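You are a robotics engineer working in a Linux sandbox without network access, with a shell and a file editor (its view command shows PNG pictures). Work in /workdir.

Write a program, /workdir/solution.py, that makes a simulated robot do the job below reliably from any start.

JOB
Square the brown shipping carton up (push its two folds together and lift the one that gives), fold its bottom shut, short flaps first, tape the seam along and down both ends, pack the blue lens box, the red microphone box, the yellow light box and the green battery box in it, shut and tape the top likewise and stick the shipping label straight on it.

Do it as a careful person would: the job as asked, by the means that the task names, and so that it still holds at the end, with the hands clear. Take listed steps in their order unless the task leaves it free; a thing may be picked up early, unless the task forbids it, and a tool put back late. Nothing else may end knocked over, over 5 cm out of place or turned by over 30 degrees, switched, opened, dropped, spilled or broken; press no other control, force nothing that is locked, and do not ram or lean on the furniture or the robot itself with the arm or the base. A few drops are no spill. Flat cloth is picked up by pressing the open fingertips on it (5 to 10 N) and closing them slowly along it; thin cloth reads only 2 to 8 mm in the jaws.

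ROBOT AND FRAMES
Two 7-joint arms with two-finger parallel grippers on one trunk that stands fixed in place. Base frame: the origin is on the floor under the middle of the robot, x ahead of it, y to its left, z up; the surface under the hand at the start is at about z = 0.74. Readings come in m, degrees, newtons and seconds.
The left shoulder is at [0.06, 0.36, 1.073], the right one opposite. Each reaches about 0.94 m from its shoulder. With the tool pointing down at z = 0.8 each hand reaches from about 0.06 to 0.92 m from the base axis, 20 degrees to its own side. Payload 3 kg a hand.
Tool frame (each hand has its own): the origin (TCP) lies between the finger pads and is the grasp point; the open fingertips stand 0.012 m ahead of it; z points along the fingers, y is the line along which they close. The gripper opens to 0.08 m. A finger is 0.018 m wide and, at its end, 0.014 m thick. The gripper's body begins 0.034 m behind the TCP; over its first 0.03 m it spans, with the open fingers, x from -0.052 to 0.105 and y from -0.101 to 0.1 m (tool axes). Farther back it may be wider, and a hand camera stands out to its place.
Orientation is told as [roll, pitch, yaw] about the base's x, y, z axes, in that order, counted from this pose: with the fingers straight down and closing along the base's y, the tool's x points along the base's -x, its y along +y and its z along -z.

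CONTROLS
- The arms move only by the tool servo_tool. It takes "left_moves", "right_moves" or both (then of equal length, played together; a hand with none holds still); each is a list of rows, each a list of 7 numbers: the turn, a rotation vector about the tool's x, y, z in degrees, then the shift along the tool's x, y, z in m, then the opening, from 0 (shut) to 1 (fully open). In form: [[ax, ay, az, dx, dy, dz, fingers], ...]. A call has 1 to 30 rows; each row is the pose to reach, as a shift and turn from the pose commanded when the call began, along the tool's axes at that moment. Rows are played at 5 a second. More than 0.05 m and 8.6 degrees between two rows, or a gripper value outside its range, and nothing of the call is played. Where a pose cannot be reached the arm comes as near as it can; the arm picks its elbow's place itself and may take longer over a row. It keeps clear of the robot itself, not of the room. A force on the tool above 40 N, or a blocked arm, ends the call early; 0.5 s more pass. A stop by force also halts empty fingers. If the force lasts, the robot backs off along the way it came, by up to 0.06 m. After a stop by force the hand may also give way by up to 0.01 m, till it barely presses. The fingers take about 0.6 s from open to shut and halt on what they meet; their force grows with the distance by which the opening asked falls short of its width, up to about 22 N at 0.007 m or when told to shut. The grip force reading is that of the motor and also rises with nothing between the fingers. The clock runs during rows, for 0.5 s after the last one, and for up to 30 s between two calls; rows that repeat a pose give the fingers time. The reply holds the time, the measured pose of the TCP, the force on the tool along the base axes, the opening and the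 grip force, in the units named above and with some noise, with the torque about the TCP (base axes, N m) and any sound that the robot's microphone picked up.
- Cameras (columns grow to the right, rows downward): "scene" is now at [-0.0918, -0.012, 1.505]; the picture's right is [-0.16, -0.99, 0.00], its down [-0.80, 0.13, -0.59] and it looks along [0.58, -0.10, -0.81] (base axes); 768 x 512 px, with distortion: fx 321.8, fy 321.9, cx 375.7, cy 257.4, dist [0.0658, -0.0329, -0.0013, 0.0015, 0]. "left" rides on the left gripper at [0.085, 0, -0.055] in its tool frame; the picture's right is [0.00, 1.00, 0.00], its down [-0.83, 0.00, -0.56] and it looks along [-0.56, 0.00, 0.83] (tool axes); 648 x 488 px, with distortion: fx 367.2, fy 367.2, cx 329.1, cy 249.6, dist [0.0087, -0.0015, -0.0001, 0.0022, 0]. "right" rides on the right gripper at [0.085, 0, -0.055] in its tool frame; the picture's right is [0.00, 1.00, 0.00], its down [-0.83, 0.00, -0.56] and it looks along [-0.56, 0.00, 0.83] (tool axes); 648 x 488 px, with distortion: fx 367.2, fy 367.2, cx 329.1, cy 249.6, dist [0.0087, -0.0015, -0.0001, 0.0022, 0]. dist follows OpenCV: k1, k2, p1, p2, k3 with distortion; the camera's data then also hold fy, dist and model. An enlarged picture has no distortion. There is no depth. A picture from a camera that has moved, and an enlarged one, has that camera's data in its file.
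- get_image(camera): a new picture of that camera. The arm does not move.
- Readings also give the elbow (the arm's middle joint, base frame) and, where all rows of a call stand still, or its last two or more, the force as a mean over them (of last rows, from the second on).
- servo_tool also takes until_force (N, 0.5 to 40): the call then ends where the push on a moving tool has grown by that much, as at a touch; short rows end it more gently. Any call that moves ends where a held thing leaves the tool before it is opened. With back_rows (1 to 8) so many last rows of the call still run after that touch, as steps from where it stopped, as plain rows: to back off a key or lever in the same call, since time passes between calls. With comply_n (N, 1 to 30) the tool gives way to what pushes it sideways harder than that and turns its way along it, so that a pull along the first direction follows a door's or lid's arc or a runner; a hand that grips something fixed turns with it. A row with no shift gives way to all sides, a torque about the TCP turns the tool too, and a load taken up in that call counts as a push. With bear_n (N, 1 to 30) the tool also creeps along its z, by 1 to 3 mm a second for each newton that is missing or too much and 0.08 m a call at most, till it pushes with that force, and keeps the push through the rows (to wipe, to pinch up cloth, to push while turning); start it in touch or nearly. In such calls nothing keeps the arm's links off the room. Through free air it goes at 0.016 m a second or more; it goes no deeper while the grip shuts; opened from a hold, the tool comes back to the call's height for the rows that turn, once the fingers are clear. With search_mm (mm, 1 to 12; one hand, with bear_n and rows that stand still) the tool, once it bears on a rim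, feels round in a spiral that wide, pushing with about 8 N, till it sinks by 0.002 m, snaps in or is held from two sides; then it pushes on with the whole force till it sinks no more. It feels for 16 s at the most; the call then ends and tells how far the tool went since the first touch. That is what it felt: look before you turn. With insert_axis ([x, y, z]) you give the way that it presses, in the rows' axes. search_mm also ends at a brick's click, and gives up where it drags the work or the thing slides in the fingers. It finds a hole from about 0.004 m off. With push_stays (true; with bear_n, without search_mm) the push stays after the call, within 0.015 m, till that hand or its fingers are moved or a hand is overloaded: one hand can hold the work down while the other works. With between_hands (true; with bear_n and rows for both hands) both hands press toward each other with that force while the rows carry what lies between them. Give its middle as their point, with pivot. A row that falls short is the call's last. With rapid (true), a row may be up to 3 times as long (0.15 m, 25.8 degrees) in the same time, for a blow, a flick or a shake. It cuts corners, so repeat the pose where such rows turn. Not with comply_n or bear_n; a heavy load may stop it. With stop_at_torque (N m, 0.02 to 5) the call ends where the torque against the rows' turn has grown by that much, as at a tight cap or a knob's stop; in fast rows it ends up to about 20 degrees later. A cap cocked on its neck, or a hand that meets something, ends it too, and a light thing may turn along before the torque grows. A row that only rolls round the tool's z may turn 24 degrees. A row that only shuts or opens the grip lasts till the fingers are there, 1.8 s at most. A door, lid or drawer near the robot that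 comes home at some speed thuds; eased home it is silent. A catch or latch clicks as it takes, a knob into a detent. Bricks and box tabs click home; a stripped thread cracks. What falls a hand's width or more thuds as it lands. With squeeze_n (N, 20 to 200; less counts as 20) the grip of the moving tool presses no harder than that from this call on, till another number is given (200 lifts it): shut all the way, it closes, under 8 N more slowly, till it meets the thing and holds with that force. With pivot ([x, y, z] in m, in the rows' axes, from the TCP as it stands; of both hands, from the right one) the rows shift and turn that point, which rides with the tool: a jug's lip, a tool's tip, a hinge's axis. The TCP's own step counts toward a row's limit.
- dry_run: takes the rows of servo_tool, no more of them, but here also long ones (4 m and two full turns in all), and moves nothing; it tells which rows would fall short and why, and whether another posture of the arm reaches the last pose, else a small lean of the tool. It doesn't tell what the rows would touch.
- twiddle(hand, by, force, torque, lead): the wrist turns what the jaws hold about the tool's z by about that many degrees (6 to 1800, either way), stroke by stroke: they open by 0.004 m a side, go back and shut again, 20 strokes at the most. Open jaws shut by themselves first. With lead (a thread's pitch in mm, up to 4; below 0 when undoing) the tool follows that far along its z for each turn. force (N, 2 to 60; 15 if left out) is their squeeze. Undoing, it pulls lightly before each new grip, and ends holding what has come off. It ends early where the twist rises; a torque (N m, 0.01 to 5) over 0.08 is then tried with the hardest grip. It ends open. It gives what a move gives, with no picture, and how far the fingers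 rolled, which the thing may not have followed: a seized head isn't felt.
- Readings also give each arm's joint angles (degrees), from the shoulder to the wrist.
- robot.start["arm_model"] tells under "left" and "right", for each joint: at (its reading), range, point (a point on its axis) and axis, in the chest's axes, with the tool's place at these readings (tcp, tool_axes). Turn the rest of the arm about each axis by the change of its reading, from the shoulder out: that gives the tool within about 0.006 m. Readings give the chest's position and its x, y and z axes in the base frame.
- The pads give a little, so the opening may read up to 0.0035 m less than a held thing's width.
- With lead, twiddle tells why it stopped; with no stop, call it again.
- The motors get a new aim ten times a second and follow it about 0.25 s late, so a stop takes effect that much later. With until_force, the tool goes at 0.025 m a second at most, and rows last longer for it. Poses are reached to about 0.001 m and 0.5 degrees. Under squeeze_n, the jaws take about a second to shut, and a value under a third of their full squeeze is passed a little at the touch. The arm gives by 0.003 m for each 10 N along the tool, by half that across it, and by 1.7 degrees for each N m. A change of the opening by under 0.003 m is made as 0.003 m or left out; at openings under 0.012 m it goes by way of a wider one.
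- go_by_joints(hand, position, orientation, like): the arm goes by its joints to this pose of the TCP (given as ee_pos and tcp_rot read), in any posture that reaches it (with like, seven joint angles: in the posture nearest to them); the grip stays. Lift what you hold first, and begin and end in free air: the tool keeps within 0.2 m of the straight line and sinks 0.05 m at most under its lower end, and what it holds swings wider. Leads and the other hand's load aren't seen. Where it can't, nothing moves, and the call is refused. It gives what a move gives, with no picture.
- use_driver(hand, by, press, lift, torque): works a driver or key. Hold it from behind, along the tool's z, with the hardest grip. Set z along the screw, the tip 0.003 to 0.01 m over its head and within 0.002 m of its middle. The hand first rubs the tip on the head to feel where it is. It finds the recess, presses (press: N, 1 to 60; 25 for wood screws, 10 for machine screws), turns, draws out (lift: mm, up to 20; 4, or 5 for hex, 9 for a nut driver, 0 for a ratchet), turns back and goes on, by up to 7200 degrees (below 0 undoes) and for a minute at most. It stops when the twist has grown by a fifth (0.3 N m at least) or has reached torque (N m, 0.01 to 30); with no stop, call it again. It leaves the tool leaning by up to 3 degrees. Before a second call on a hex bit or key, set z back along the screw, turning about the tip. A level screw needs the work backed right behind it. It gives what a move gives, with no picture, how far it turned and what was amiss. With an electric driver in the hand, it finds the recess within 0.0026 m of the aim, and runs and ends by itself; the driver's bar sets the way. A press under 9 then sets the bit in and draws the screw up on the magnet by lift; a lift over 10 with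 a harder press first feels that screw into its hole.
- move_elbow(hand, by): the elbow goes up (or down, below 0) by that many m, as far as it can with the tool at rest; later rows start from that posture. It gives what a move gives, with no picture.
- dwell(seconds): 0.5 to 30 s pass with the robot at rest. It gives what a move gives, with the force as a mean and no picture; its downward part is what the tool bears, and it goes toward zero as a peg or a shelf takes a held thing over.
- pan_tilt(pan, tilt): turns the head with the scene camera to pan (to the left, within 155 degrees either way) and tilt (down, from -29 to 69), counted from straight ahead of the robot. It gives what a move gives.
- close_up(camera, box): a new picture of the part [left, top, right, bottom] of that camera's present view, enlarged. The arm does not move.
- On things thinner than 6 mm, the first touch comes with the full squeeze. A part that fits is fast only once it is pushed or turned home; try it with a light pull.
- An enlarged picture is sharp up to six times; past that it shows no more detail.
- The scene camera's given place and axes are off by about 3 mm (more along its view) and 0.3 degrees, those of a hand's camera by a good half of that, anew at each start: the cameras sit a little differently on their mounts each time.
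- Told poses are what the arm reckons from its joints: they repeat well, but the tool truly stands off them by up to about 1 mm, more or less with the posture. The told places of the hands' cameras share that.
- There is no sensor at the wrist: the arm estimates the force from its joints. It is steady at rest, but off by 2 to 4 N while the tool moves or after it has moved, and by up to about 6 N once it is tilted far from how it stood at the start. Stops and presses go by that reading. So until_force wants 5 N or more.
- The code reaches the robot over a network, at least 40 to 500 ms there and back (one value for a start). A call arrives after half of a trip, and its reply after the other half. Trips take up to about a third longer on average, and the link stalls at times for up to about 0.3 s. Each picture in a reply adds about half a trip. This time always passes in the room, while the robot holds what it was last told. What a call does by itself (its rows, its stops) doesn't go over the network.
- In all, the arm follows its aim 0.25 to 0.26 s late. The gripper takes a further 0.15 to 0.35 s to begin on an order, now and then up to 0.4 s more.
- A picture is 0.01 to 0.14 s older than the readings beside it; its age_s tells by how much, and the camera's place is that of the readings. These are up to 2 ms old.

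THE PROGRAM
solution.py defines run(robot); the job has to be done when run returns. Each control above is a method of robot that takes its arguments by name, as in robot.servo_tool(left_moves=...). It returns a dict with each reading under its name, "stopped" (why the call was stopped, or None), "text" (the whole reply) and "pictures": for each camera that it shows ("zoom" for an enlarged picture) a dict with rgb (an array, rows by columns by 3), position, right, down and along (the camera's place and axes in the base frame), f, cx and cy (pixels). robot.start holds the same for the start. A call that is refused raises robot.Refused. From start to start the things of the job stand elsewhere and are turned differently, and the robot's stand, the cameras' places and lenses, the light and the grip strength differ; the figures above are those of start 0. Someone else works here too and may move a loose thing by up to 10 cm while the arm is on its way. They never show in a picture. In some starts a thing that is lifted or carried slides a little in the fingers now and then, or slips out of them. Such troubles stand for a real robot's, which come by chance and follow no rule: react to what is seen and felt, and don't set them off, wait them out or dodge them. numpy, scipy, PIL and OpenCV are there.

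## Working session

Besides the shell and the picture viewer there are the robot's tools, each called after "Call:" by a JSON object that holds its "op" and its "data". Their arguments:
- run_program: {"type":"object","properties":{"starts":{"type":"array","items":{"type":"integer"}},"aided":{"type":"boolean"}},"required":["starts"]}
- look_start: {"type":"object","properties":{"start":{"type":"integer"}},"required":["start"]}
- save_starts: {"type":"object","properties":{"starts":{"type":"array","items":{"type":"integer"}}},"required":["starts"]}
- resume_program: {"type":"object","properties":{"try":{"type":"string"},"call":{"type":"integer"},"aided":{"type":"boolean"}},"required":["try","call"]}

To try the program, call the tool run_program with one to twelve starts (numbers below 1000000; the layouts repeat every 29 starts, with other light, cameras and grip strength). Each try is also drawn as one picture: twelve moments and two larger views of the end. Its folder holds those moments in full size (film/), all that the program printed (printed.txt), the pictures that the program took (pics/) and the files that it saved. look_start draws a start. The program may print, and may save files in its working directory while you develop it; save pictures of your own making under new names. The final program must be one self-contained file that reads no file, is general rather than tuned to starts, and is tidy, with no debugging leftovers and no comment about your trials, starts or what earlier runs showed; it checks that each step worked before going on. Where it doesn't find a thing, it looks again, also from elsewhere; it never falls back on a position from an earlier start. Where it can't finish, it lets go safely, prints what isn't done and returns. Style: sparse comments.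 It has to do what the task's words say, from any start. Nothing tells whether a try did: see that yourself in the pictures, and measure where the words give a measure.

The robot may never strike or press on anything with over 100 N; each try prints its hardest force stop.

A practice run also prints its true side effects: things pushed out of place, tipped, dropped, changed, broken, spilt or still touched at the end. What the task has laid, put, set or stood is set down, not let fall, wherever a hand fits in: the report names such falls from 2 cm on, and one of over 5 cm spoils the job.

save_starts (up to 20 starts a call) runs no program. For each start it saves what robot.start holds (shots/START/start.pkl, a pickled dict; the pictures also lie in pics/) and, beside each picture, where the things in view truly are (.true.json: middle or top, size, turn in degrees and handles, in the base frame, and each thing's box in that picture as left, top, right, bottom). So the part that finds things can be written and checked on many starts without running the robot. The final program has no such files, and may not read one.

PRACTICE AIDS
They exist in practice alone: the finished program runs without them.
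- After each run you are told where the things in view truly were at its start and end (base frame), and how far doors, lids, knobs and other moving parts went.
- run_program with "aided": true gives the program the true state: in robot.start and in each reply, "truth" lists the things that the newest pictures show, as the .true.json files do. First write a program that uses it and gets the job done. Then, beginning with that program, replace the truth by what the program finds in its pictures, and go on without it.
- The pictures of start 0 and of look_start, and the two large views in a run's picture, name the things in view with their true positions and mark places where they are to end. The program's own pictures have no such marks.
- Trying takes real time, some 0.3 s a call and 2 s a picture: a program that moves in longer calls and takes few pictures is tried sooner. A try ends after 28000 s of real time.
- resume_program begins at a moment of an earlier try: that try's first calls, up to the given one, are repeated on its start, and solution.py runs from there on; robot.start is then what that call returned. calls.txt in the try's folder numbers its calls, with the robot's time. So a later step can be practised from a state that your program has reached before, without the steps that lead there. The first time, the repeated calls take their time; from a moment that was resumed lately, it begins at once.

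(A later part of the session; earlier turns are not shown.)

Call:
{"op": "run_program", "data": {"starts": [30,34,35], "aided": true}}

```text
start 30: the program ran to its end; ended at 373 s after 188 calls; force stops 1, the hardest at 40 N; side effects: tape gun is still touched; gear carton back top is still touched; gear carton front top is still touched; picture: runs/039_start30/film.png
truly, at the start (base frame, m): brown shipping carton middle [0.439, 0.19, 0.742], turned -83.0 degrees; blue lens box middle [0.508, 0.487, 0.766], turned -86.0 degrees; brown shipping carton inside top [0.394, 0.185, 0.823], turned -83.0 degrees; red microphone box middle [0.482, 0.399, 0.76], turned -2.0 degrees; yellow light box middle [0.375, 0.489, 0.759], turned 3.0 degrees; green battery box middle [0.358, 0.399, 0.758], turned -5.0 degrees; shipping label middle [0.5, -0.297, 0.825], turned -90.0 degrees; brown shipping carton back wall middle [0.458, 0.031, 0.751], turned to 178.0 degrees (shut 90.0, open 0.0); brown shipping carton back top flap middle [0.549, 0.042, 0.751], turned to 0.0 degrees (shut 90.0, open 0.0); brown shipping carton back bottom flap middle [0.367, 0.02, 0.751], turned to 0.0 degrees (shut 90.0, open 0.0); brown shipping carton front top flap middle [0.529, 0.201, 0.742], turned to 0.0 degrees (shut 90.0, open 0.0); brown shipping carton left wall middle [0.435, 0.22, 0.748], turned to 2.0 degrees (shut 90.0, open 0.0); brown shipping carton left top flap middle [0.522, 0.231, 0.748], turned to 0.0 degrees (shut 90.0, open 0.0); shallow goods tray middle [0.43, 0.445, 0.747], turned -90.0 degrees; brown shipping carton front bottom flap middle [0.348, 0.179, 0.742], turned to 0.0 degrees (shut 90.0, open 0.0); brown shipping carton left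 bottom flap middle [0.348, 0.209, 0.748], turned to 0.0 degrees (shut 90.0, open 0.0)
truly, at the end (base frame, m): brown shipping carton middle [0.435, 0.186, 0.792], turned -1.0 degrees; yellow light box middle [0.439, 0.078, 0.791], turned -91.0 degrees; green battery box middle [0.437, 0.147, 0.789], turned -1.0 degrees; shipping label middle [0.5, -0.297, 0.825], turned -90.0 degrees; brown shipping carton left top flap middle [0.364, 0.106, 0.839], turned to 89.6 degrees (shut 90.0, open 0.0); red tape gun middle [0.661, 0.1, 1.068], turned 178.0 degrees; brown shipping carton front top flap middle [0.434, 0.145, 0.845], turned to 87.7 degrees (shut 90.0, open 0.0); brown shipping carton back top flap middle [0.436, 0.063, 0.845], turned to 87.1 degrees (shut 90.0, open 0.0); brown shipping carton left wall middle [0.323, 0.106, 0.792], turned to 88.7 degrees (shut 90.0, open 0.0); brown shipping carton left bottom flap middle [0.364, 0.106, 0.745], turned to 89.8 degrees (shut 90.0, open 0.0); brown shipping carton back wall middle [0.435, 0.022, 0.792], turned to 91.3 degrees (shut 90.0, open 0.0); brown shipping carton right top flap middle [0.506, 0.101, 0.839], turned to 89.6 degrees (shut 90.0, open 0.0); brown shipping carton front bottom flap middle [0.434, 0.145, 0.742], turned to 90.1 degrees (shut 90.0, open 0.0); brown shipping carton right bottom flap middle [0.506, 0.101, 0.745], turned to 89.8 degrees (shut 90.0, open 0.0); brown shipping carton right wall middle [0.547, 0.101, 0.792], turned to 88.7 degrees (shut 90.0, open 0.0); carton leaflet middle [0.784, 0.087, 0.873], turned -70.0 degrees
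truly, parts that move: brown shipping carton back wall turns from 90 (shut) to 0 (open) degrees: 178 at the start, 45 to 178 on the way, 91.3 at the end; brown shipping carton back top flap turns from 90 (shut) to 0 (open) degrees: 0 at the start, -82.7 to 87.2 on the way, 87.1 at the end; brown shipping carton back bottom flap turns from 90 (shut) to 0 (open) degrees: 0 at the start, 0 to 90.3 on the way, 90 at the end; brown shipping carton front top flap turns from 90 (shut) to 0 (open) degrees: 0 at the start, -84.4 to 87.7 on the way, 87.7 at the end; brown shipping carton left wall turns from 90 (shut) to 0 (open) degrees: 2 at the start, 2 to 135 on the way, 88.7 at the end; brown shipping carton left top flap turns from 90 (shut) to 0 (open) degrees: 0 at the start, 0 to 110.2 on the way, 89.6 at the end; brown shipping carton front bottom flap turns from 90 (shut) to 0 (open) degrees: 0 at the start, 0 to 90.4 on the way, 90.1 at the end; brown shipping carton left bottom flap turns from 90 (shut) to 0 (open) degrees: 0 at the start, 0 to 172 on the way, 89.8 at the end
Stopped: stopped in row 9 (left hand): the force on the tool passed its limit at 40 N (the readings are from after the stop); the commanded pose is now the measured one. Not done: taping the top, sticking the label on.

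start 34: the program ran to its end; ended at 210 s after 113 calls; force stops 0; side effects: none; picture: runs/039_start34/film.png
truly, at the start (base frame, m): brown shipping carton middle [0.648, 0.053, 0.742], turned -108.0 degrees; blue lens box middle [0.758, 0.337, 0.766], turned -86.0 degrees; brown shipping carton inside top [0.606, 0.066, 0.823], turned -108.0 degrees; red microphone box middle [0.732, 0.249, 0.76], turned -2.0 degrees; yellow light box middle [0.625, 0.339, 0.759], turned 3.0 degrees; green battery box middle [0.608, 0.249, 0.758], turned -5.0 degrees; shipping label middle [0.75, -0.447, 0.825], turned -90.0 degrees; brown shipping carton back wall middle [0.6, -0.099, 0.751], turned to 178.0 degrees (shut 90.0, open 0.0); brown shipping carton back bottom flap middle [0.513, -0.072, 0.751], turned to 0.0 degrees (shut 90.0, open 0.0); brown shipping carton back top flap middle [0.687, -0.127, 0.751], turned to 0.0 degrees (shut 90.0, open 0.0); shallow goods tray middle [0.68, 0.295, 0.747], turned -90.0 degrees; brown shipping carton front bottom flap middle [0.561, 0.081, 0.742], turned to 0.0 degrees (shut 90.0, open 0.0); brown shipping carton left wall middle [0.658, 0.081, 0.748], turned to 2.0 degrees (shut 90.0, open 0.0); red tape gun middle [0.69, -0.322, 0.779], turned 0.0 degrees; brown shipping carton left bottom flap middle [0.574, 0.108, 0.748], turned to 0.0 degrees (shut 90.0, open 0.0); brown shipping carton front top flap middle [0.735, 0.025, 0.742], turned to 0.0 degrees (shut 90.0, open 0.0)
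truly, at the end (base frame, m): brown shipping carton middle [0.565, 0.042, 0.792], turned 0.0 degrees; blue lens box middle [0.758, 0.337, 0.766], turned -86.0 degrees; red microphone box middle [0.732, 0.249, 0.76], turned -2.0 degrees; yellow light box middle [0.625, 0.339, 0.759], turned 3.0 degrees; green battery box middle [0.608, 0.249, 0.758], turned -5.0 degrees; shipping label middle [0.75, -0.447, 0.825], turned -90.0 degrees; brown shipping carton back top flap middle [0.572, -0.148, 0.874], turned to -41.1 degrees (shut 90.0, open 0.0); brown shipping carton back wall middle [0.572, -0.121, 0.792], turned to 92.4 degrees (shut 90.0, open 0.0); brown shipping carton right top flap middle [0.68, -0.039, 0.88], turned to 0.1 degrees (shut 90.0, open 0.0); brown shipping carton left top flap middle [0.457, -0.04, 0.88], turned to -0.0 degrees (shut 90.0, open 0.0); shallow goods tray middle [0.68, 0.295, 0.747], turned -90.0 degrees; red tape gun middle [0.69, -0.322, 0.779], turned 0.0 degrees; brown shipping carton right wall middle [0.681, -0.039, 0.792], turned to 87.6 degrees (shut 90.0, open 0.0); brown shipping carton left wall middle [0.457, -0.04, 0.792], turned to 87.6 degrees (shut 90.0, open 0.0); brown shipping carton back bottom flap middle [0.572, -0.08, 0.742], turned to 90.1 degrees (shut 90.0, open 0.0); brown shipping carton front top flap middle [0.565, 0.069, 0.874], turned to -41.0 degrees (shut 90.0, open 0.0)
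truly, parts that move: brown shipping carton back wall turns from 90 (shut) to 0 (open) degrees: 178 at the start, 45 to 178 on the way, 92.4 at the end; brown shipping carton back bottom flap turns from 90 (shut) to 0 (open) degrees: 0 at the start, 0 to 90.3 on the way, 90.1 at the end; brown shipping carton back top flap turns from 90 (shut) to 0 (open) degrees: 0 at the start, -83.6 to 1.1 on the way, -41.1 at the end; brown shipping carton front bottom flap turns from 90 (shut) to 0 (open) degrees: 0 at the start, 0 to 90.4 on the way, 90.3 at the end; brown shipping carton left wall turns from 90 (shut) to 0 (open) degrees: 2 at the start, 2 to 135 on the way, 87.6 at the end; brown shipping carton left bottom flap turns from 90 (shut) to 0 (open) degrees: 0 at the start, 0 to 172 on the way, 90 at the end; brown shipping carton front top flap turns from 90 (shut) to 0 (open) degrees: 0 at the start, -83.2 to 1.2 on the way, -41 at the end; brown shipping carton left top flap turns from 90 (shut) to 0 (open) degrees: 0 at the start, 0 to 0 on the way, -0 at the end
Stopped: the left hand could not reach its goal. Not done: packing the goods, folding the top shut, taping the top, sticking the label on.

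start 35: the program crashed; ended at 4 s after 2 calls; force stops 0; side effects: none; picture: runs/039_start35/film.png
truly, at the start (base frame, m): blue lens box middle [0.547, 0.284, 0.766], turned -89.0 degrees; brown shipping carton inside top [0.364, -0.004, 0.823], turned -92.0 degrees; red microphone box middle [0.517, 0.198, 0.76], turned -5.0 degrees; yellow light box middle [0.414, 0.293, 0.759], turned 0.0 degrees; green battery box middle [0.393, 0.204, 0.758], turned -8.0 degrees; shipping label middle [0.5, -0.498, 0.825], turned -93.0 degrees; brown shipping carton back top flap middle [0.494, -0.169, 0.751], turned to 0.0 degrees (shut 90.0, open 0.0); brown shipping carton back wall middle [0.402, -0.166, 0.751], turned to 178.0 degrees (shut 90.0, open 0.0); brown shipping carton front top flap middle [0.5, -0.009, 0.742], turned to 0.0 degrees (shut 90.0, open 0.0); shallow goods tray middle [0.467, 0.246, 0.747], turned -93.0 degrees; brown shipping carton left top flap middle [0.497, 0.021, 0.748], turned to 0.0 degrees (shut 90.0, open 0.0); brown shipping carton left wall middle [0.409, 0.024, 0.748], turned to 2.0 degrees (shut 90.0, open 0.0); brown shipping carton back bottom flap middle [0.311, -0.162, 0.751], turned to 0.0 degrees (shut 90.0, open 0.0); red tape gun middle [0.446, -0.371, 0.779], turned -3.0 degrees; brown shipping carton front bottom flap middle [0.317, -0.002, 0.742], turned to 0.0 degrees (shut 90.0, open 0.0); brown shipping carton left bottom flap middle [0.322, 0.028, 0.748], turned to 0.0 degrees (shut 90.0, open 0.0)
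truly, at the end (base frame, m): blue lens box middle [0.547, 0.284, 0.766], turned -89.0 degrees; brown shipping carton inside top [0.364, -0.004, 0.823], turned -92.0 degrees; red microphone box middle [0.517, 0.198, 0.76], turned -5.0 degrees; yellow light box middle [0.414, 0.293, 0.759], turned 0.0 degrees; green battery box middle [0.393, 0.204, 0.758], turned -8.0 degrees; shipping label middle [0.5, -0.498, 0.825], turned -93.0 degrees; red tape gun middle [0.446, -0.371, 0.779], turned -3.0 degrees; label feeder middle [0.526, -0.499, 0.787], turned -93.0 degrees; packing tool board middle [0.443, -0.433, 0.745], turned -93.0 degrees; shallow goods tray middle [0.467, 0.246, 0.747], turned -93.0 degrees
truly, parts that move: brown shipping carton back top flap turns from 90 (shut) to 0 (open) degrees: 0 at the start, 0 to 0 on the way, 0 at the end; brown shipping carton back wall turns from 90 (shut) to 0 (open) degrees: 178 at the start, 178 to 178 on the way, 178 at the end; brown shipping carton front top flap turns from 90 (shut) to 0 (open) degrees: 0 at the start, 0 to 0 on the way, 0 at the end; brown shipping carton left top flap turns from 90 (shut) to 0 (open) degrees: 0 at the start, 0 to 0 on the way, 0 at the end; brown shipping carton left wall turns from 90 (shut) to 0 (open) degrees: 2 at the start, 2 to 2 on the way, 2 at the end; brown shipping carton back bottom flap turns from 90 (shut) to 0 (open) degrees: 0 at the start, 0 to 0 on the way, 0 at the end; brown shipping carton front bottom flap turns from 90 (shut) to 0 (open) degrees: 0 at the start, 0 to 0 on the way, 0 at the end; brown shipping carton left bottom flap turns from 90 (shut) to 0 (open) degrees: 0 at the start, 0 to 0 on the way, 0 at the end
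Traceback (most recent call last):
  File "solution.py", line 639, in run
    step()
    ~~~~^^
  File "solution.py", line 303, in survey
    self.label, self.gun, self.flat, self.goods = self.eyes.survey()
                                                  ~~~~~~~~~~~~~~~~^^
  File "solution.py", line 713, in survey
    r = lab, self.t_gun(), self.t_flat(), {i.name: self.t_item(i) for i in ITEMS}
                           ~~~~~~~~~~~^^
  File "solution.py", line 694, in t_flat
    t = T(self.rig, 'C'); y = t['yaw'] + 90
                              ~^^^^^^^
TypeError: 'NoneType' object is not subscriptable
```

```bash
cd /workdir; cut -c1-230 runs/039_start30/log.txt | grep -v 'look:\|three\|^carton\|^flat' | sed 's/ w80//g' | head -150
```

```text
#1 0s __init__:288 L[0.32,0.423,1.066] F[0,0,0] R[0.48,0.074,1.041] F[0,0,0]  C[0.439,0.19,0.742] y-83 t0 battery[0.358,0.399,0.758] y-5 t0 label[0.5,-0.297,0.825] y-90 t0 lens[0.508,0.487,0.766] y-86 t0 light[0.375,0.489,
#2 4s survey:302 L[0.45,0.401,1.15] F[0,0,0] R[0.45,-0.4,1.15] F[-1,0,1]  board[0.44,-0.235,0.745] y-90 t0 feeder[0.526,-0.297,0.787] y-90 t0 gun[0.44,-0.173,0.779] y0 t0
#3 0s survey:303 L[0.45,0.401,1.15] F[0,0,0] q4!-6 R[0.45,-0.4,1.15] F[-1,0,1] q4!-6  
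   > taken
#4 0s survey:303 L[0.45,0.401,1.15] F[0,0,0] q4!-6 R[0.45,-0.4,1.15] F[-1,0,1] q4!-6  
   > 2.03 times; it has an f, cx and cy of its own
backstop 0.17700000000000007
#5 7s square_up:342 L[0.425,0.299,0.98] F[0,1,-1] R[0.472,-0.078,0.98] F[2,-2,2]  
#6 0s square_up:343 L[0.425,0.299,0.98] F[0,1,-1] q4!-6 R[0.472,-0.078,0.98] F[2,-2,2] q4!-6  
   > taken
#7 0s square_up:343 L[0.425,0.299,0.98] F[0,1,-1] q4!-6 R[0.472,-0.078,0.98] F[2,-2,2] q4!-6  
   > taken
#8 0s square_up:343 L[0.425,0.299,0.98] F[0,1,-1] q4!-6 R[0.472,-0.078,0.98] F[2,-2,2] q4!-6  
   > 3.23 times; it has an f, cx and cy of its own
#9 10s slide_flat:323 L[0.434,0.225,0.788] F[1,3,0] R[0.463,-0.003,0.792] F[0,0,2]  
#10 11s slide_flat:324 L[0.435,0.224,0.762] F[-3,1,12] R[0.463,-0.004,0.765] F[-1,-1,8]  
#11 14s slide_flat:325 L[0.352,0.232,0.762] F[4,2,10] q4!9 R[0.352,0.003,0.765] F[4,-2,9]  C[0.353,0.198,0.742] y-90 t0
#12 15s slide_flat:326 L[0.35,0.232,0.788] F[0,0,0] q4!6 R[0.35,0.003,0.793] F[0,1,1]  
#13 17s square_up:342 L[0.349,0.308,0.98] F[-1,0,1] q4!3 R[0.35,-0.072,0.98] F[0,0,0]  
#14 0s square_up:343 L[0.349,0.308,0.98] F[-1,0,1] q4!-6 R[0.35,-0.072,0.98] F[0,0,0] q4!-6  
   > taken
#15 0s square_up:343 L[0.349,0.308,0.98] F[-1,0,1] q4!-6 R[0.35,-0.072,0.98] F[0,0,0] q4!-6  
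   > taken
#16 0s square_up:343 L[0.349,0.308,0.98] F[-1,0,1] q4!-6 R[0.35,-0.072,0.98] F[0,0,0] q4!-6  
   > 3.05 times; it has an f, cx and cy of its own
#17 22s square_up:350 L[0.353,0.326,0.783] F[1,1,0] w48 R[0.352,-0.087,0.79] F[1,0,3] w48  
#18 23s square_up:351 L[0.353,0.325,0.754] F[0,1,0] w48 R[0.353,-0.087,0.76] F[1,0,2] w48  
#19 24s square_up:352 L[0.353,0.316,0.756] F[3,32,3] w48 R[0.353,-0.079,0.759] F[0,-31,8] w48  
#20 27s square_up:353 L[0.352,0.315,0.774] F[2,31,1] w48 R[0.352,-0.08,0.756] F[1,-30,1] w48  C[0.352,0.198,0.752] y-90 t5 lw=6
#21 29s square_up:354 L[0.353,0.313,0.812] F[2,18,2] w48 q4!8 R[0.352,-0.076,0.759] F[0,-17,0] w48  C[0.352,0.198,0.771] y-90 t15 lw=17
#22 32s square_up:355 L[0.353,0.311,0.88] F[0,4,-1] w48 q4!4 R[0.353,-0.075,0.87] F[1,-5,-1] w48  C[0.353,0.195,0.839] y-90 t15 lw=33
#23 34s stand_up:367 L[0.43,0.302,0.943] F[0,2,-1] w48 R[0.43,-0.076,0.942] F[-1,-3,1] w48  C[0.43,0.185,0.901] y-90 t19 lw=47
#24 37s stand_up:368 L[0.43,0.3,0.932] F[0,3,-1] w48 R[0.43,-0.074,0.932] F[2,-3,1] w48  C[0.429,0.184,0.897] y-90 t21 lw=49
#25 41s stand_up:369 L[0.422,0.296,0.94] F[1,3,-2] w48 R[0.422,-0.071,0.94] F[2,-2,1] w48  C[0.384,0.182,0.941] y-113 t90 lw=54
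#26 45s stand_up:370 L[0.486,0.2,0.898] F[11,18,0] w48 R[0.402,0.034,0.898] F[-9,-20,2] w48  C[0.379,0.158,0.897] y-166 t90 lw=135
#27 47s stand_up:372 L[0.494,0.217,0.874] F[1,1,-1] w48 R[0.392,0.016,0.873] F[2,0,3] w48  C[0.388,0.17,0.871] y-163 t90 lw=121
#28 49s stand_up:373 L[0.521,0.268,0.873] F[2,1,2] w48 R[0.366,-0.035,0.873] F[1,0,2] w48  C[0.409,0.187,0.871] y-155 t90 lw=94
#29 51s stand_up:374 L[0.526,0.28,1.1] F[1,0,0] w48 R[0.36,-0.046,1.1] F[1,1,0] w48 q4!7  lw=94
   > taken
   > taken
   > 2.83 times; it has an f, cx and cy of its own
#34 59s fold_bottom:396 L[0.614,0.192,0.983] F[0,0,1] R[0.281,0.037,0.982] F[0,0,2]  lw=94
#35 65s fold_bottom:399 L[0.571,0.172,0.9] F[-5,-2,0] R[0.325,0.058,0.901] F[5,3,0]  C[0.414,0.19,0.871] y-155 t90 lbf=155 lw=89 rbf=153
#36 67s fold_bottom:400 L[0.58,0.176,0.9] F[-7,-3,0] R[0.316,0.053,0.901] F[8,3,1]  C[0.414,0.19,0.875] y-155 t90 lbf=172 lw=89 rbf=172
#37 69s fold_bottom:401 L[0.55,0.163,0.928] F[0,0,1] R[0.345,0.067,0.928] F[0,1,0]  C[0.414,0.19,0.871] y-154 t90 lbf=93 lw=89 rbf=92
#38 71s fold_bottom:402 L[0.601,0.186,1.088] F[-2,-1,1] R[0.294,0.044,1.087] F[-1,1,2]  lbf=93 lw=89 rbf=92
   > taken
   > taken
   > 2.83 times; it has an f, cx and cy of its own
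#43 76s fold_bottom:404 L[0.397,0.219,0.98] F[0,0,-1] R[0.499,0.012,0.979] F[0,2,1]  lbf=93 lw=89 rbf=92
#44 80s fold_bottom:405 L[0.434,0.144,0.942] F[-3,2,3] R[0.463,0.087,0.942] F[3,-2,6]  bbf=86 fbf=87 lbf=93 lw=88 rbf=92
#45 81s leave_flaps:412 L[0.418,0.174,0.995] F[-1,0,-3] R[0.477,0.056,0.995] F[1,1,1]  bbf=43 fbf=44 lbf=93 lw=88 rbf=92
   > taken
   > taken
   > 2.83 times; it has an f, cx and cy of its own
#50 86s take_by_walls:468 L[0.39,0.232,0.878] F[-1,1,-2] q4!6 R[0.504,-0.0,0.878] F[0,-1,3]  bbf=43 fbf=44 lbf=93 lw=88 rbf=92
#51 87s take_by_walls:469 L[0.4,0.212,0.878] F[0,0,-2] q4!8 R[0.494,0.02,0.878] F[0,-2,2]  bbf=43 fbf=44 lbf=93 lw=88 rbf=92
#52 88s take_by_walls:470 L[0.404,0.204,0.878] F[-4,10,0] R[0.492,0.027,0.878] F[5,-10,2]  bbf=43 fbf=44 lbf=93 lw=88 rbf=92
#53 92s carry_to:476 L[0.438,0.211,0.893] F[0,10,-2] R[0.438,0.014,0.892] F[3,-12,3]  C[0.441,0.195,0.886] y-180 t90 bbf=43 fbf=44 lbf=93 lw=88 rbf=92
#54 93s carry_to:477 L[0.437,0.211,0.878] F[-1,11,-1] R[0.438,0.014,0.878] F[-2,-11,3]  C[0.441,0.195,0.872] y-180 t90 bbf=43 fbf=44 lbf=93 lw=88 rbf=92
#55 94s carry_to:478 L[0.437,0.222,0.878] F[0,0,-1] R[0.438,0.004,0.878] F[1,0,1]  bbf=43 fbf=44 lbf=93 lw=88 rbf=92
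#56 97s carry_to:479 L[0.437,0.272,1.039] F[0,1,0] R[0.437,-0.046,1.039] F[1,-1,2]  bbf=43 fbf=44 lbf=93 lw=88 rbf=92
   > taken
   > taken
   > 2.80 times; it has an f, cx and cy of its own
#61 103s take_gun:502 L[0.437,0.303,1.112] F[0,1,0] R[0.407,-0.191,0.929] F[1,-1,2] w48  bbf=43 fbf=44 lbf=93 rbf=92
#62 0s take_gun:503 L[0.437,0.303,1.112] F[0,1,0] q4!-6 R[0.407,-0.191,0.929] F[1,-1,2] w48 q4!-6  bbf=43 fbf=44 lbf=93 rbf=92
   > taken
#63 0s take_gun:503 L[0.437,0.303,1.112] F[0,1,0] q4!-6 R[0.407,-0.191,0.929] F[1,-1,2] w48 q4!-6  bbf=43 fbf=44 lbf=93 rbf=92
   > taken
#64 105s take_gun:504 L[0.437,0.303,1.112] F[0,1,0] R[0.407,-0.191,0.83] F[1,1,2] w48  bbf=43 fbf=44 lbf=93 rbf=92
#65 106s take_gun:505 L[0.437,0.303,1.112] F[0,0,-1] R[0.407,-0.191,0.779] F[-1,0,3] w48  bbf=43 fbf=44 lbf=93 rbf=92
#66 109s take_gun:506 L[0.437,0.303,1.112] F[0,0,-1] R[0.407,-0.191,0.779] F[-2,0,3] w22  bbf=43 fbf=44 lbf=93 rbf=92
#67 110s take_gun:507 L[0.438,0.303,1.112] F[0,1,-2] R[0.406,-0.191,0.809] F[1,1,-3] w22  bbf=43 fbf=44 gun[0.439,-0.174,0.808] y0 t0 lbf=93 rbf=92
#68 112s take_gun:508 L[0.438,0.303,1.112] F[0,0,-1] R[0.406,-0.191,1.079] F[0,0,-3] w22  bbf=43 fbf=44 gun[0.439,-0.173,1.079] y0 t0 lbf=93 lw=88 rbf=92
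#69 118s tape:529 L[0.373,0.263,1.091] F[0,-1,-2] w68 R[0.657,0.112,1.184] F[2,0,-4] w22  bbf=43 fbf=44 gun[0.664,0.113,1.148] y180 t90 lbf=93 lw=88 rbf=92
#70 121s tape:530 L[0.374,0.113,1.002] F[0,1,-1] w68 R[0.656,0.113,1.184] F[1,-3,-2] w22  bbf=43 fbf=44 lbf=93 lw=88 rbf=92
#71 123s tape:531 L[0.373,0.113,0.938] F[-1,-1,16] w67 R[0.656,0.113,1.184] F[2,-3,-3] w22  bbf=90 fbf=90 lbf=93 rbf=92
#72 126s tape:533 L[0.373,0.113,0.938] F[-1,0,16] w67 R[0.656,0.113,1.037] F[2,-1,-3] w22  bbf=90 fbf=90 gun[0.662,0.113,1.001] y180 t90 lbf=93 rbf=92
#73 128s tape:534 L[0.373,0.113,0.938] F[-1,1,17] w67 R[0.641,0.112,1.037] F[8,-1,-4] w22  bbf=90 fbf=90 gun[0.649,0.112,1.001] y179 t90 lbf=93 rbf=92
   > heard: rip
#74 132s tape:535 L[0.373,0.113,0.938] F[-1,1,17] w67 R[0.606,0.113,1.104] F[1,-1,-2] w22  bbf=90 fbf=90 gun[0.618,0.114,1.069] y180 t90 lbf=93 rbf=92
   > heard: rip, rip
#75 135s tape:536 L[0.373,0.113,0.938] F[-1,0,16] w67 R[0.509,0.113,1.11] F[1,-2,2] w22  bbf=90 fbf=90 gun[0.526,0.114,1.077] y81 t90 lbf=93 rbf=92
   > heard: snap, rip
#76 139s tape:537 L[0.438,0.202,0.974] F[0,0,0] R[0.509,0.113,1.11] F[1,0,1] w22  bbf=90 fbf=90 gun[0.526,0.114,1.077] y160 t90 lbf=93 lw=88 rbf=92
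#77 141s tape:539 L[0.437,0.183,0.938] F[-6,1,19] R[0.509,0.113,1.11] F[1,-2,0] w22  bbf=90 fbf=90 gun[0.526,0.113,1.077] y-179 t90 lbf=93 lw=88 rbf=92
#78 148s tape:540 L[0.437,0.182,0.938] F[-5,1,17] R[0.238,0.113,1.085] F[1,0,4] w22  bbf=90 fbf=90 gun[0.273,0.113,1.073] y0 t90 lbf=93 lw=88 rbf=92
   > heard: rip, rip, rip, rip
#79 153s tape:541 L[0.438,0.182,0.938] F[-2,0,17] R[0.19,0.113,1.0] F[-2,-2,-1] w22 q5!8  bbf=90 fbf=90 gun[0.227,0.113,0.994] y0 t90 lbf=93 lw=88 rbf=92
   > heard: rip
#80 155s tape:543 L[0.438,0.183,0.938] F[-2,0,16] R[0.228,0.113,1.027] F[-4,-2,-3] w22  bbf=90 fbf=90 gun[0.262,0.113,1.012] y0 t90 lbf=93 lw=88 rbf=92
   > heard: snap
#81 158s tape:546 L[0.438,0.183,0.938] F[-2,0,17] R[0.257,0.112,1.158] F[0,0,-3] w22  bbf=90 fbf=90 gun[0.286,0.113,1.136] y0 t90 lbf=93 lw=88 rbf=92
#82 160s tape:547 L[0.437,0.303,1.112] F[0,-1,1] R[0.256,0.113,1.158] F[1,0,-3] w22  bbf=90 fbf=90 lbf=93 lw=88 rbf=92
#83 167s return_gun:512 L[0.437,0.303,1.112] F[-2,0,-1] R[0.406,-0.19,0.809] F[-1,0,-2] w22  bbf=90 fbf=90 gun[0.439,-0.173,0.809] y0 t0 lbf=93 rbf=92
#84 168s return_gun:513 L[0.437,0.303,1.112] F[-2,1,0] R[0.406,-0.19,0.779] F[1,1,-1] w22  bbf=90 fbf=90 gun[0.439,-0.173,0.779] y0 t0 lbf=93 rbf=92
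#85 170s return_gun:514 L[0.437,0.303,1.112] F[-2,1,0] R[0.407,-0.191,0.779] F[0,0,3] w48  bbf=90 fbf=90 lbf=93 rbf=92
#86 172s return_gun:515 L[0.437,0.303,1.112] F[0,-1,0] R[0.407,-0.191,1.029] F[0,0,1] w48  bbf=90 fbf=90 lbf=93 lw=88 rbf=92
   > taken
   > taken
   > 2.80 times; it has an f, cx and cy of its own
#91 178s take_by_walls:468 L[0.438,0.24,0.878] F[0,1,0] R[0.438,-0.017,0.878] F[-1,-2,1]  bbf=90 fbf=90 lbf=93 lw=88 rbf=92
#92 180s take_by_walls:469 L[0.438,0.218,0.878] F[-1,1,1] R[0.437,0.004,0.878] F[0,-2,2]  bbf=90 fbf=90 lbf=93 lw=88 rbf=92
#93 181s take_by_walls:470 L[0.439,0.209,0.878] F[0,11,-1] R[0.44,0.012,0.878] F[0,-12,2]  bbf=90 fbf=90 lbf=93 lw=88 rbf=92
#94 183s turn_over:485 L[0.439,0.209,0.951] F[0,12,-1] R[0.44,0.012,0.949] F[-2,-12,1]  C[0.442,0.193,0.945] y-180 t91 bbf=90 fbf=90 lbf=93 lw=88 rbf=92
#95 185s turn_over:486 L[0.439,0.206,0.94] F[0,11,-3] R[0.439,0.015,0.94] F[0,-11,0]  bbf=90 fbf=90 lbf=93 lw=88 rbf=92
#96 192s turn_over:487 L[0.439,0.207,0.94] F[0,11,-2] R[0.439,0.015,0.939] F[0,-14,2]  C[0.436,0.193,0.937] y0 t90 bbf=90 fbf=90 lbf=93 lw=88 rbf=90
#97 193s turn_over:488 L[0.438,0.211,0.946] F[0,11,-1] R[0.439,0.014,0.946] F[0,-11,2]  bbf=90 fbf=90 lbf=92 lw=88 rbf=90
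#98 196s turn_over:489 L[0.438,0.211,0.823] F[-1,8,-1] R[0.439,0.014,0.822] F[0,-10,3]  C[0.435,0.195,0.814] y0 t90 bbf=90 fbf=90 lbf=92 lw=88 rbf=90
#99 197s turn_over:490 L[0.438,0.211,0.802] F[-1,9,0] R[0.438,0.014,0.802] F[0,-10,3]  C[0.435,0.195,0.793] y0 t90 bbf=90 fbf=90 lbf=92 lw=88 rbf=90
#100 199s turn_over:491 L[0.437,0.252,0.853] F[0,0,-2] R[0.437,-0.025,0.853] F[0,-2,1]  bbf=90 fbf=90 rbf=90
#101 203s turn_over:492 L[0.438,0.312,1.026] F[-1,0,-1] R[0.437,-0.086,1.027] F[0,0,2]  bbf=90 fbf=90
   > taken
   > taken
   > 3.01 times; it has an f, cx and cy of its own
#106 208s spread_flaps:418 L[0.438,0.176,0.985] F[0,1,0] R[0.438,0.05,0.985] F[0,0,1]  bbf=90 fbf=90 lw=88 rbf=90
#107 210s spread_flaps:419 L[0.438,0.176,0.906] F[0,1,0] R[0.437,0.049,0.905] F[1,-1,2]  bbf=90 fbf=90 lw=88 rbf=90
#108 212s spread_flaps:420 L[0.438,0.255,0.866] F[0,-2,2] R[0.438,-0.028,0.867] F[0,3,5]  C[0.432,0.192,0.792] y0 t90 bbf=90 btf=-83 fbf=90 ftf=-84 lw=88
#109 214s spread_flaps:421 L[0.437,0.211,0.973] F[-1,1,-1] R[0.438,0.015,0.972] F[0,-1,0]  bbf=90 btf=-41 fbf=90 ftf=-42 lw=88 rbf=90
   > taken
   > taken
   > 3.01 times; it has an f, cx and cy of its own
#114 220s take_item:571 L[0.509,0.487,0.908] F[0,0,1] R[0.437,-0.077,1.033] F[0,-1,1]  bbf=90 btf=-41 ftf=-42 lw=88
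#115 0s take_item:572 L[0.509,0.487,0.908] F[0,0,1] q4!-6 R[0.437,-0.077,1.033] F[0,-1,1] q4!-6  bbf=90 btf=-41 ftf=-42 lw=88
   > taken
#116 222s take_item:573 L[0.508,0.487,0.828] F[-1,0,2] R[0.438,-0.077,1.033] F[-2,1,1]  bbf=90 btf=-41 ftf=-42 lw=88
#117 223s take_item:574 L[0.509,0.486,0.788] F[1,0,1] R[0.437,-0.077,1.033] F[-1,1,1]  bbf=90 btf=-41 ftf=-42 lw=88
#118 225s take_item:575 L[0.509,0.487,0.788] F[1,0,1] w58 R[0.437,-0.077,1.033] F[-1,1,1]  bbf=90 btf=-41 ftf=-42 lw=88
#119 227s take_item:576 L[0.508,0.487,0.988] F[-1,1,-1] w58 R[0.438,-0.076,1.033] F[1,-1,2]  bbf=90 btf=-41 ftf=-42 lens[0.507,0.488,0.966] y-86 t0 lw=88
#120 230s put_in:587 L[0.435,0.122,0.984] F[0,1,-2] w58 R[0.438,-0.078,1.033] F[0,0,1]  bbf=90 btf=-41 fbf=90 ftf=-42 lbf=90 lens[0.435,0.123,0.961] y-180 t0 lw=88
#121 233s put_in:588 L[0.435,0.122,0.853] F[1,1,-1] w58 R[0.438,-0.077,1.033] F[-2,0,1]  bbf=90 btf=-41 fbf=90 ftf=-42 lens[0.436,0.123,0.831] y-180 t0 lw=88 rbf=90
#122 236s put_in:589 L[0.395,0.122,0.801] F[0,0,1] w58 R[0.438,-0.077,1.033] F[1,0,2]  bbf=90 btf=-41 fbf=90 ftf=-42 lbf=90 lens[0.383,0.123,0.783] y180 t35 lw=88 rbf=90
#123 238s put_in:590 L[0.395,0.122,0.801] F[-1,0,3] w70 R[0.438,-0.077,1.033] F[1,0,2]  bbf=90 btf=-41 fbf=90 ftf=-42 lbf=90 lens[0.377,0.123,0.78] y-180 t25 lw=88 rbf=90
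#124 243s put_in:591 L[0.435,0.122,0.984] F[1,1,1] w70 R[0.438,-0.078,1.033] F[0,0,2]  bbf=90 btf=-41 fbf=90 ftf=-42 lens[0.364,0.123,0.769] y-180 t0 lw=88 rbf=90
#125 247s take_item:571 L[0.483,0.399,0.896] F[2,2,2] w64 R[0.437,-0.077,1.033] F[-1,0,1]  btf=-41 fbf=90 ftf=-42 lw=88
#126 0s take_item:572 L[0.483,0.399,0.896] F[2,2,2] w64 q4!-6 R[0.437,-0.077,1.033] F[-1,0,1] q4!-6  btf=-41 fbf=90 ftf=-42 lw=88
   > taken
#127 248s take_item:573 L[0.482,0.399,0.816] F[0,1,1] w64 R[0.438,-0.077,1.033] F[-2,-2,1]  btf=-41 fbf=90 ftf=-42 rbf=90
#128 249s take_item:574 L[0.483,0.399,0.777] F[1,0,2] w64 R[0.437,-0.077,1.033] F[-1,-1,1]  btf=-41 fbf=90 ftf=-42 rbf=90
#129 251s take_item:575 L[0.483,0.399,0.777] F[1,0,2] w44 R[0.438,-0.077,1.033] F[-1,-1,1]  btf=-41 fbf=90 ftf=-42 rbf=90
#130 254s take_item:576 L[0.482,0.399,0.976] F[2,1,0] w44 R[0.438,-0.077,1.034] F[0,0,2]  bbf=90 btf=-41 ftf=-42 lw=88 microphone[0.482,0.399,0.959] y-2 t0
#131 256s put_in:587 L[0.439,0.116,0.983] F[0,-1,0] w44 R[0.438,-0.077,1.033] F[1,1,1]  bbf=90 btf=-41 fbf=90 ftf=-42 lw=88 microphone[0.439,0.117,0.967] y-90 t0 rbf=90
#132 259s put_in:588 L[0.44,0.116,0.853] F[2,0,0] w44 R[0.438,-0.077,1.033] F[1,1,0]  bbf=90 btf=-41 fbf=90 ftf=-42 lbf=90 microphone[0.44,0.117,0.836] y-90 t0 rbf=90
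#133 262s put_in:589 L[0.44,0.115,0.784] F[0,0,-2] w44 R[0.437,-0.077,1.033] F[0,1,1]  bbf=90 btf=-41 fbf=90 ftf=-42 lbf=90 lw=88 microphone[0.44,0.116,0.767] y-90 t1 rbf=90
   > the left forearm leant on something, up to 22 N
#134 264s put_in:590 L[0.44,0.115,0.783] F[1,0,2] w56 R[0.438,-0.077,1.033] F[0,0,1]  bbf=90 btf=-41 fbf=90 ftf=-42 lbf=90 lens[0.364,0.123,0.769] y179 t0 lw=88 microphone[0.44,0.115,0.76] y-90 t0 rbf=90
   > the left forearm leant on something, up to 24 N
#135 267s put_in:591 L[0.44,0.116,0.984] F[0,1,0] w56 R[0.438,-0.077,1.033] F[0,-1,2]  bbf=90 btf=-41 fbf=90 ftf=-42 lw=88 rbf=90
   > the left forearm leant on something, up to 8 N
```

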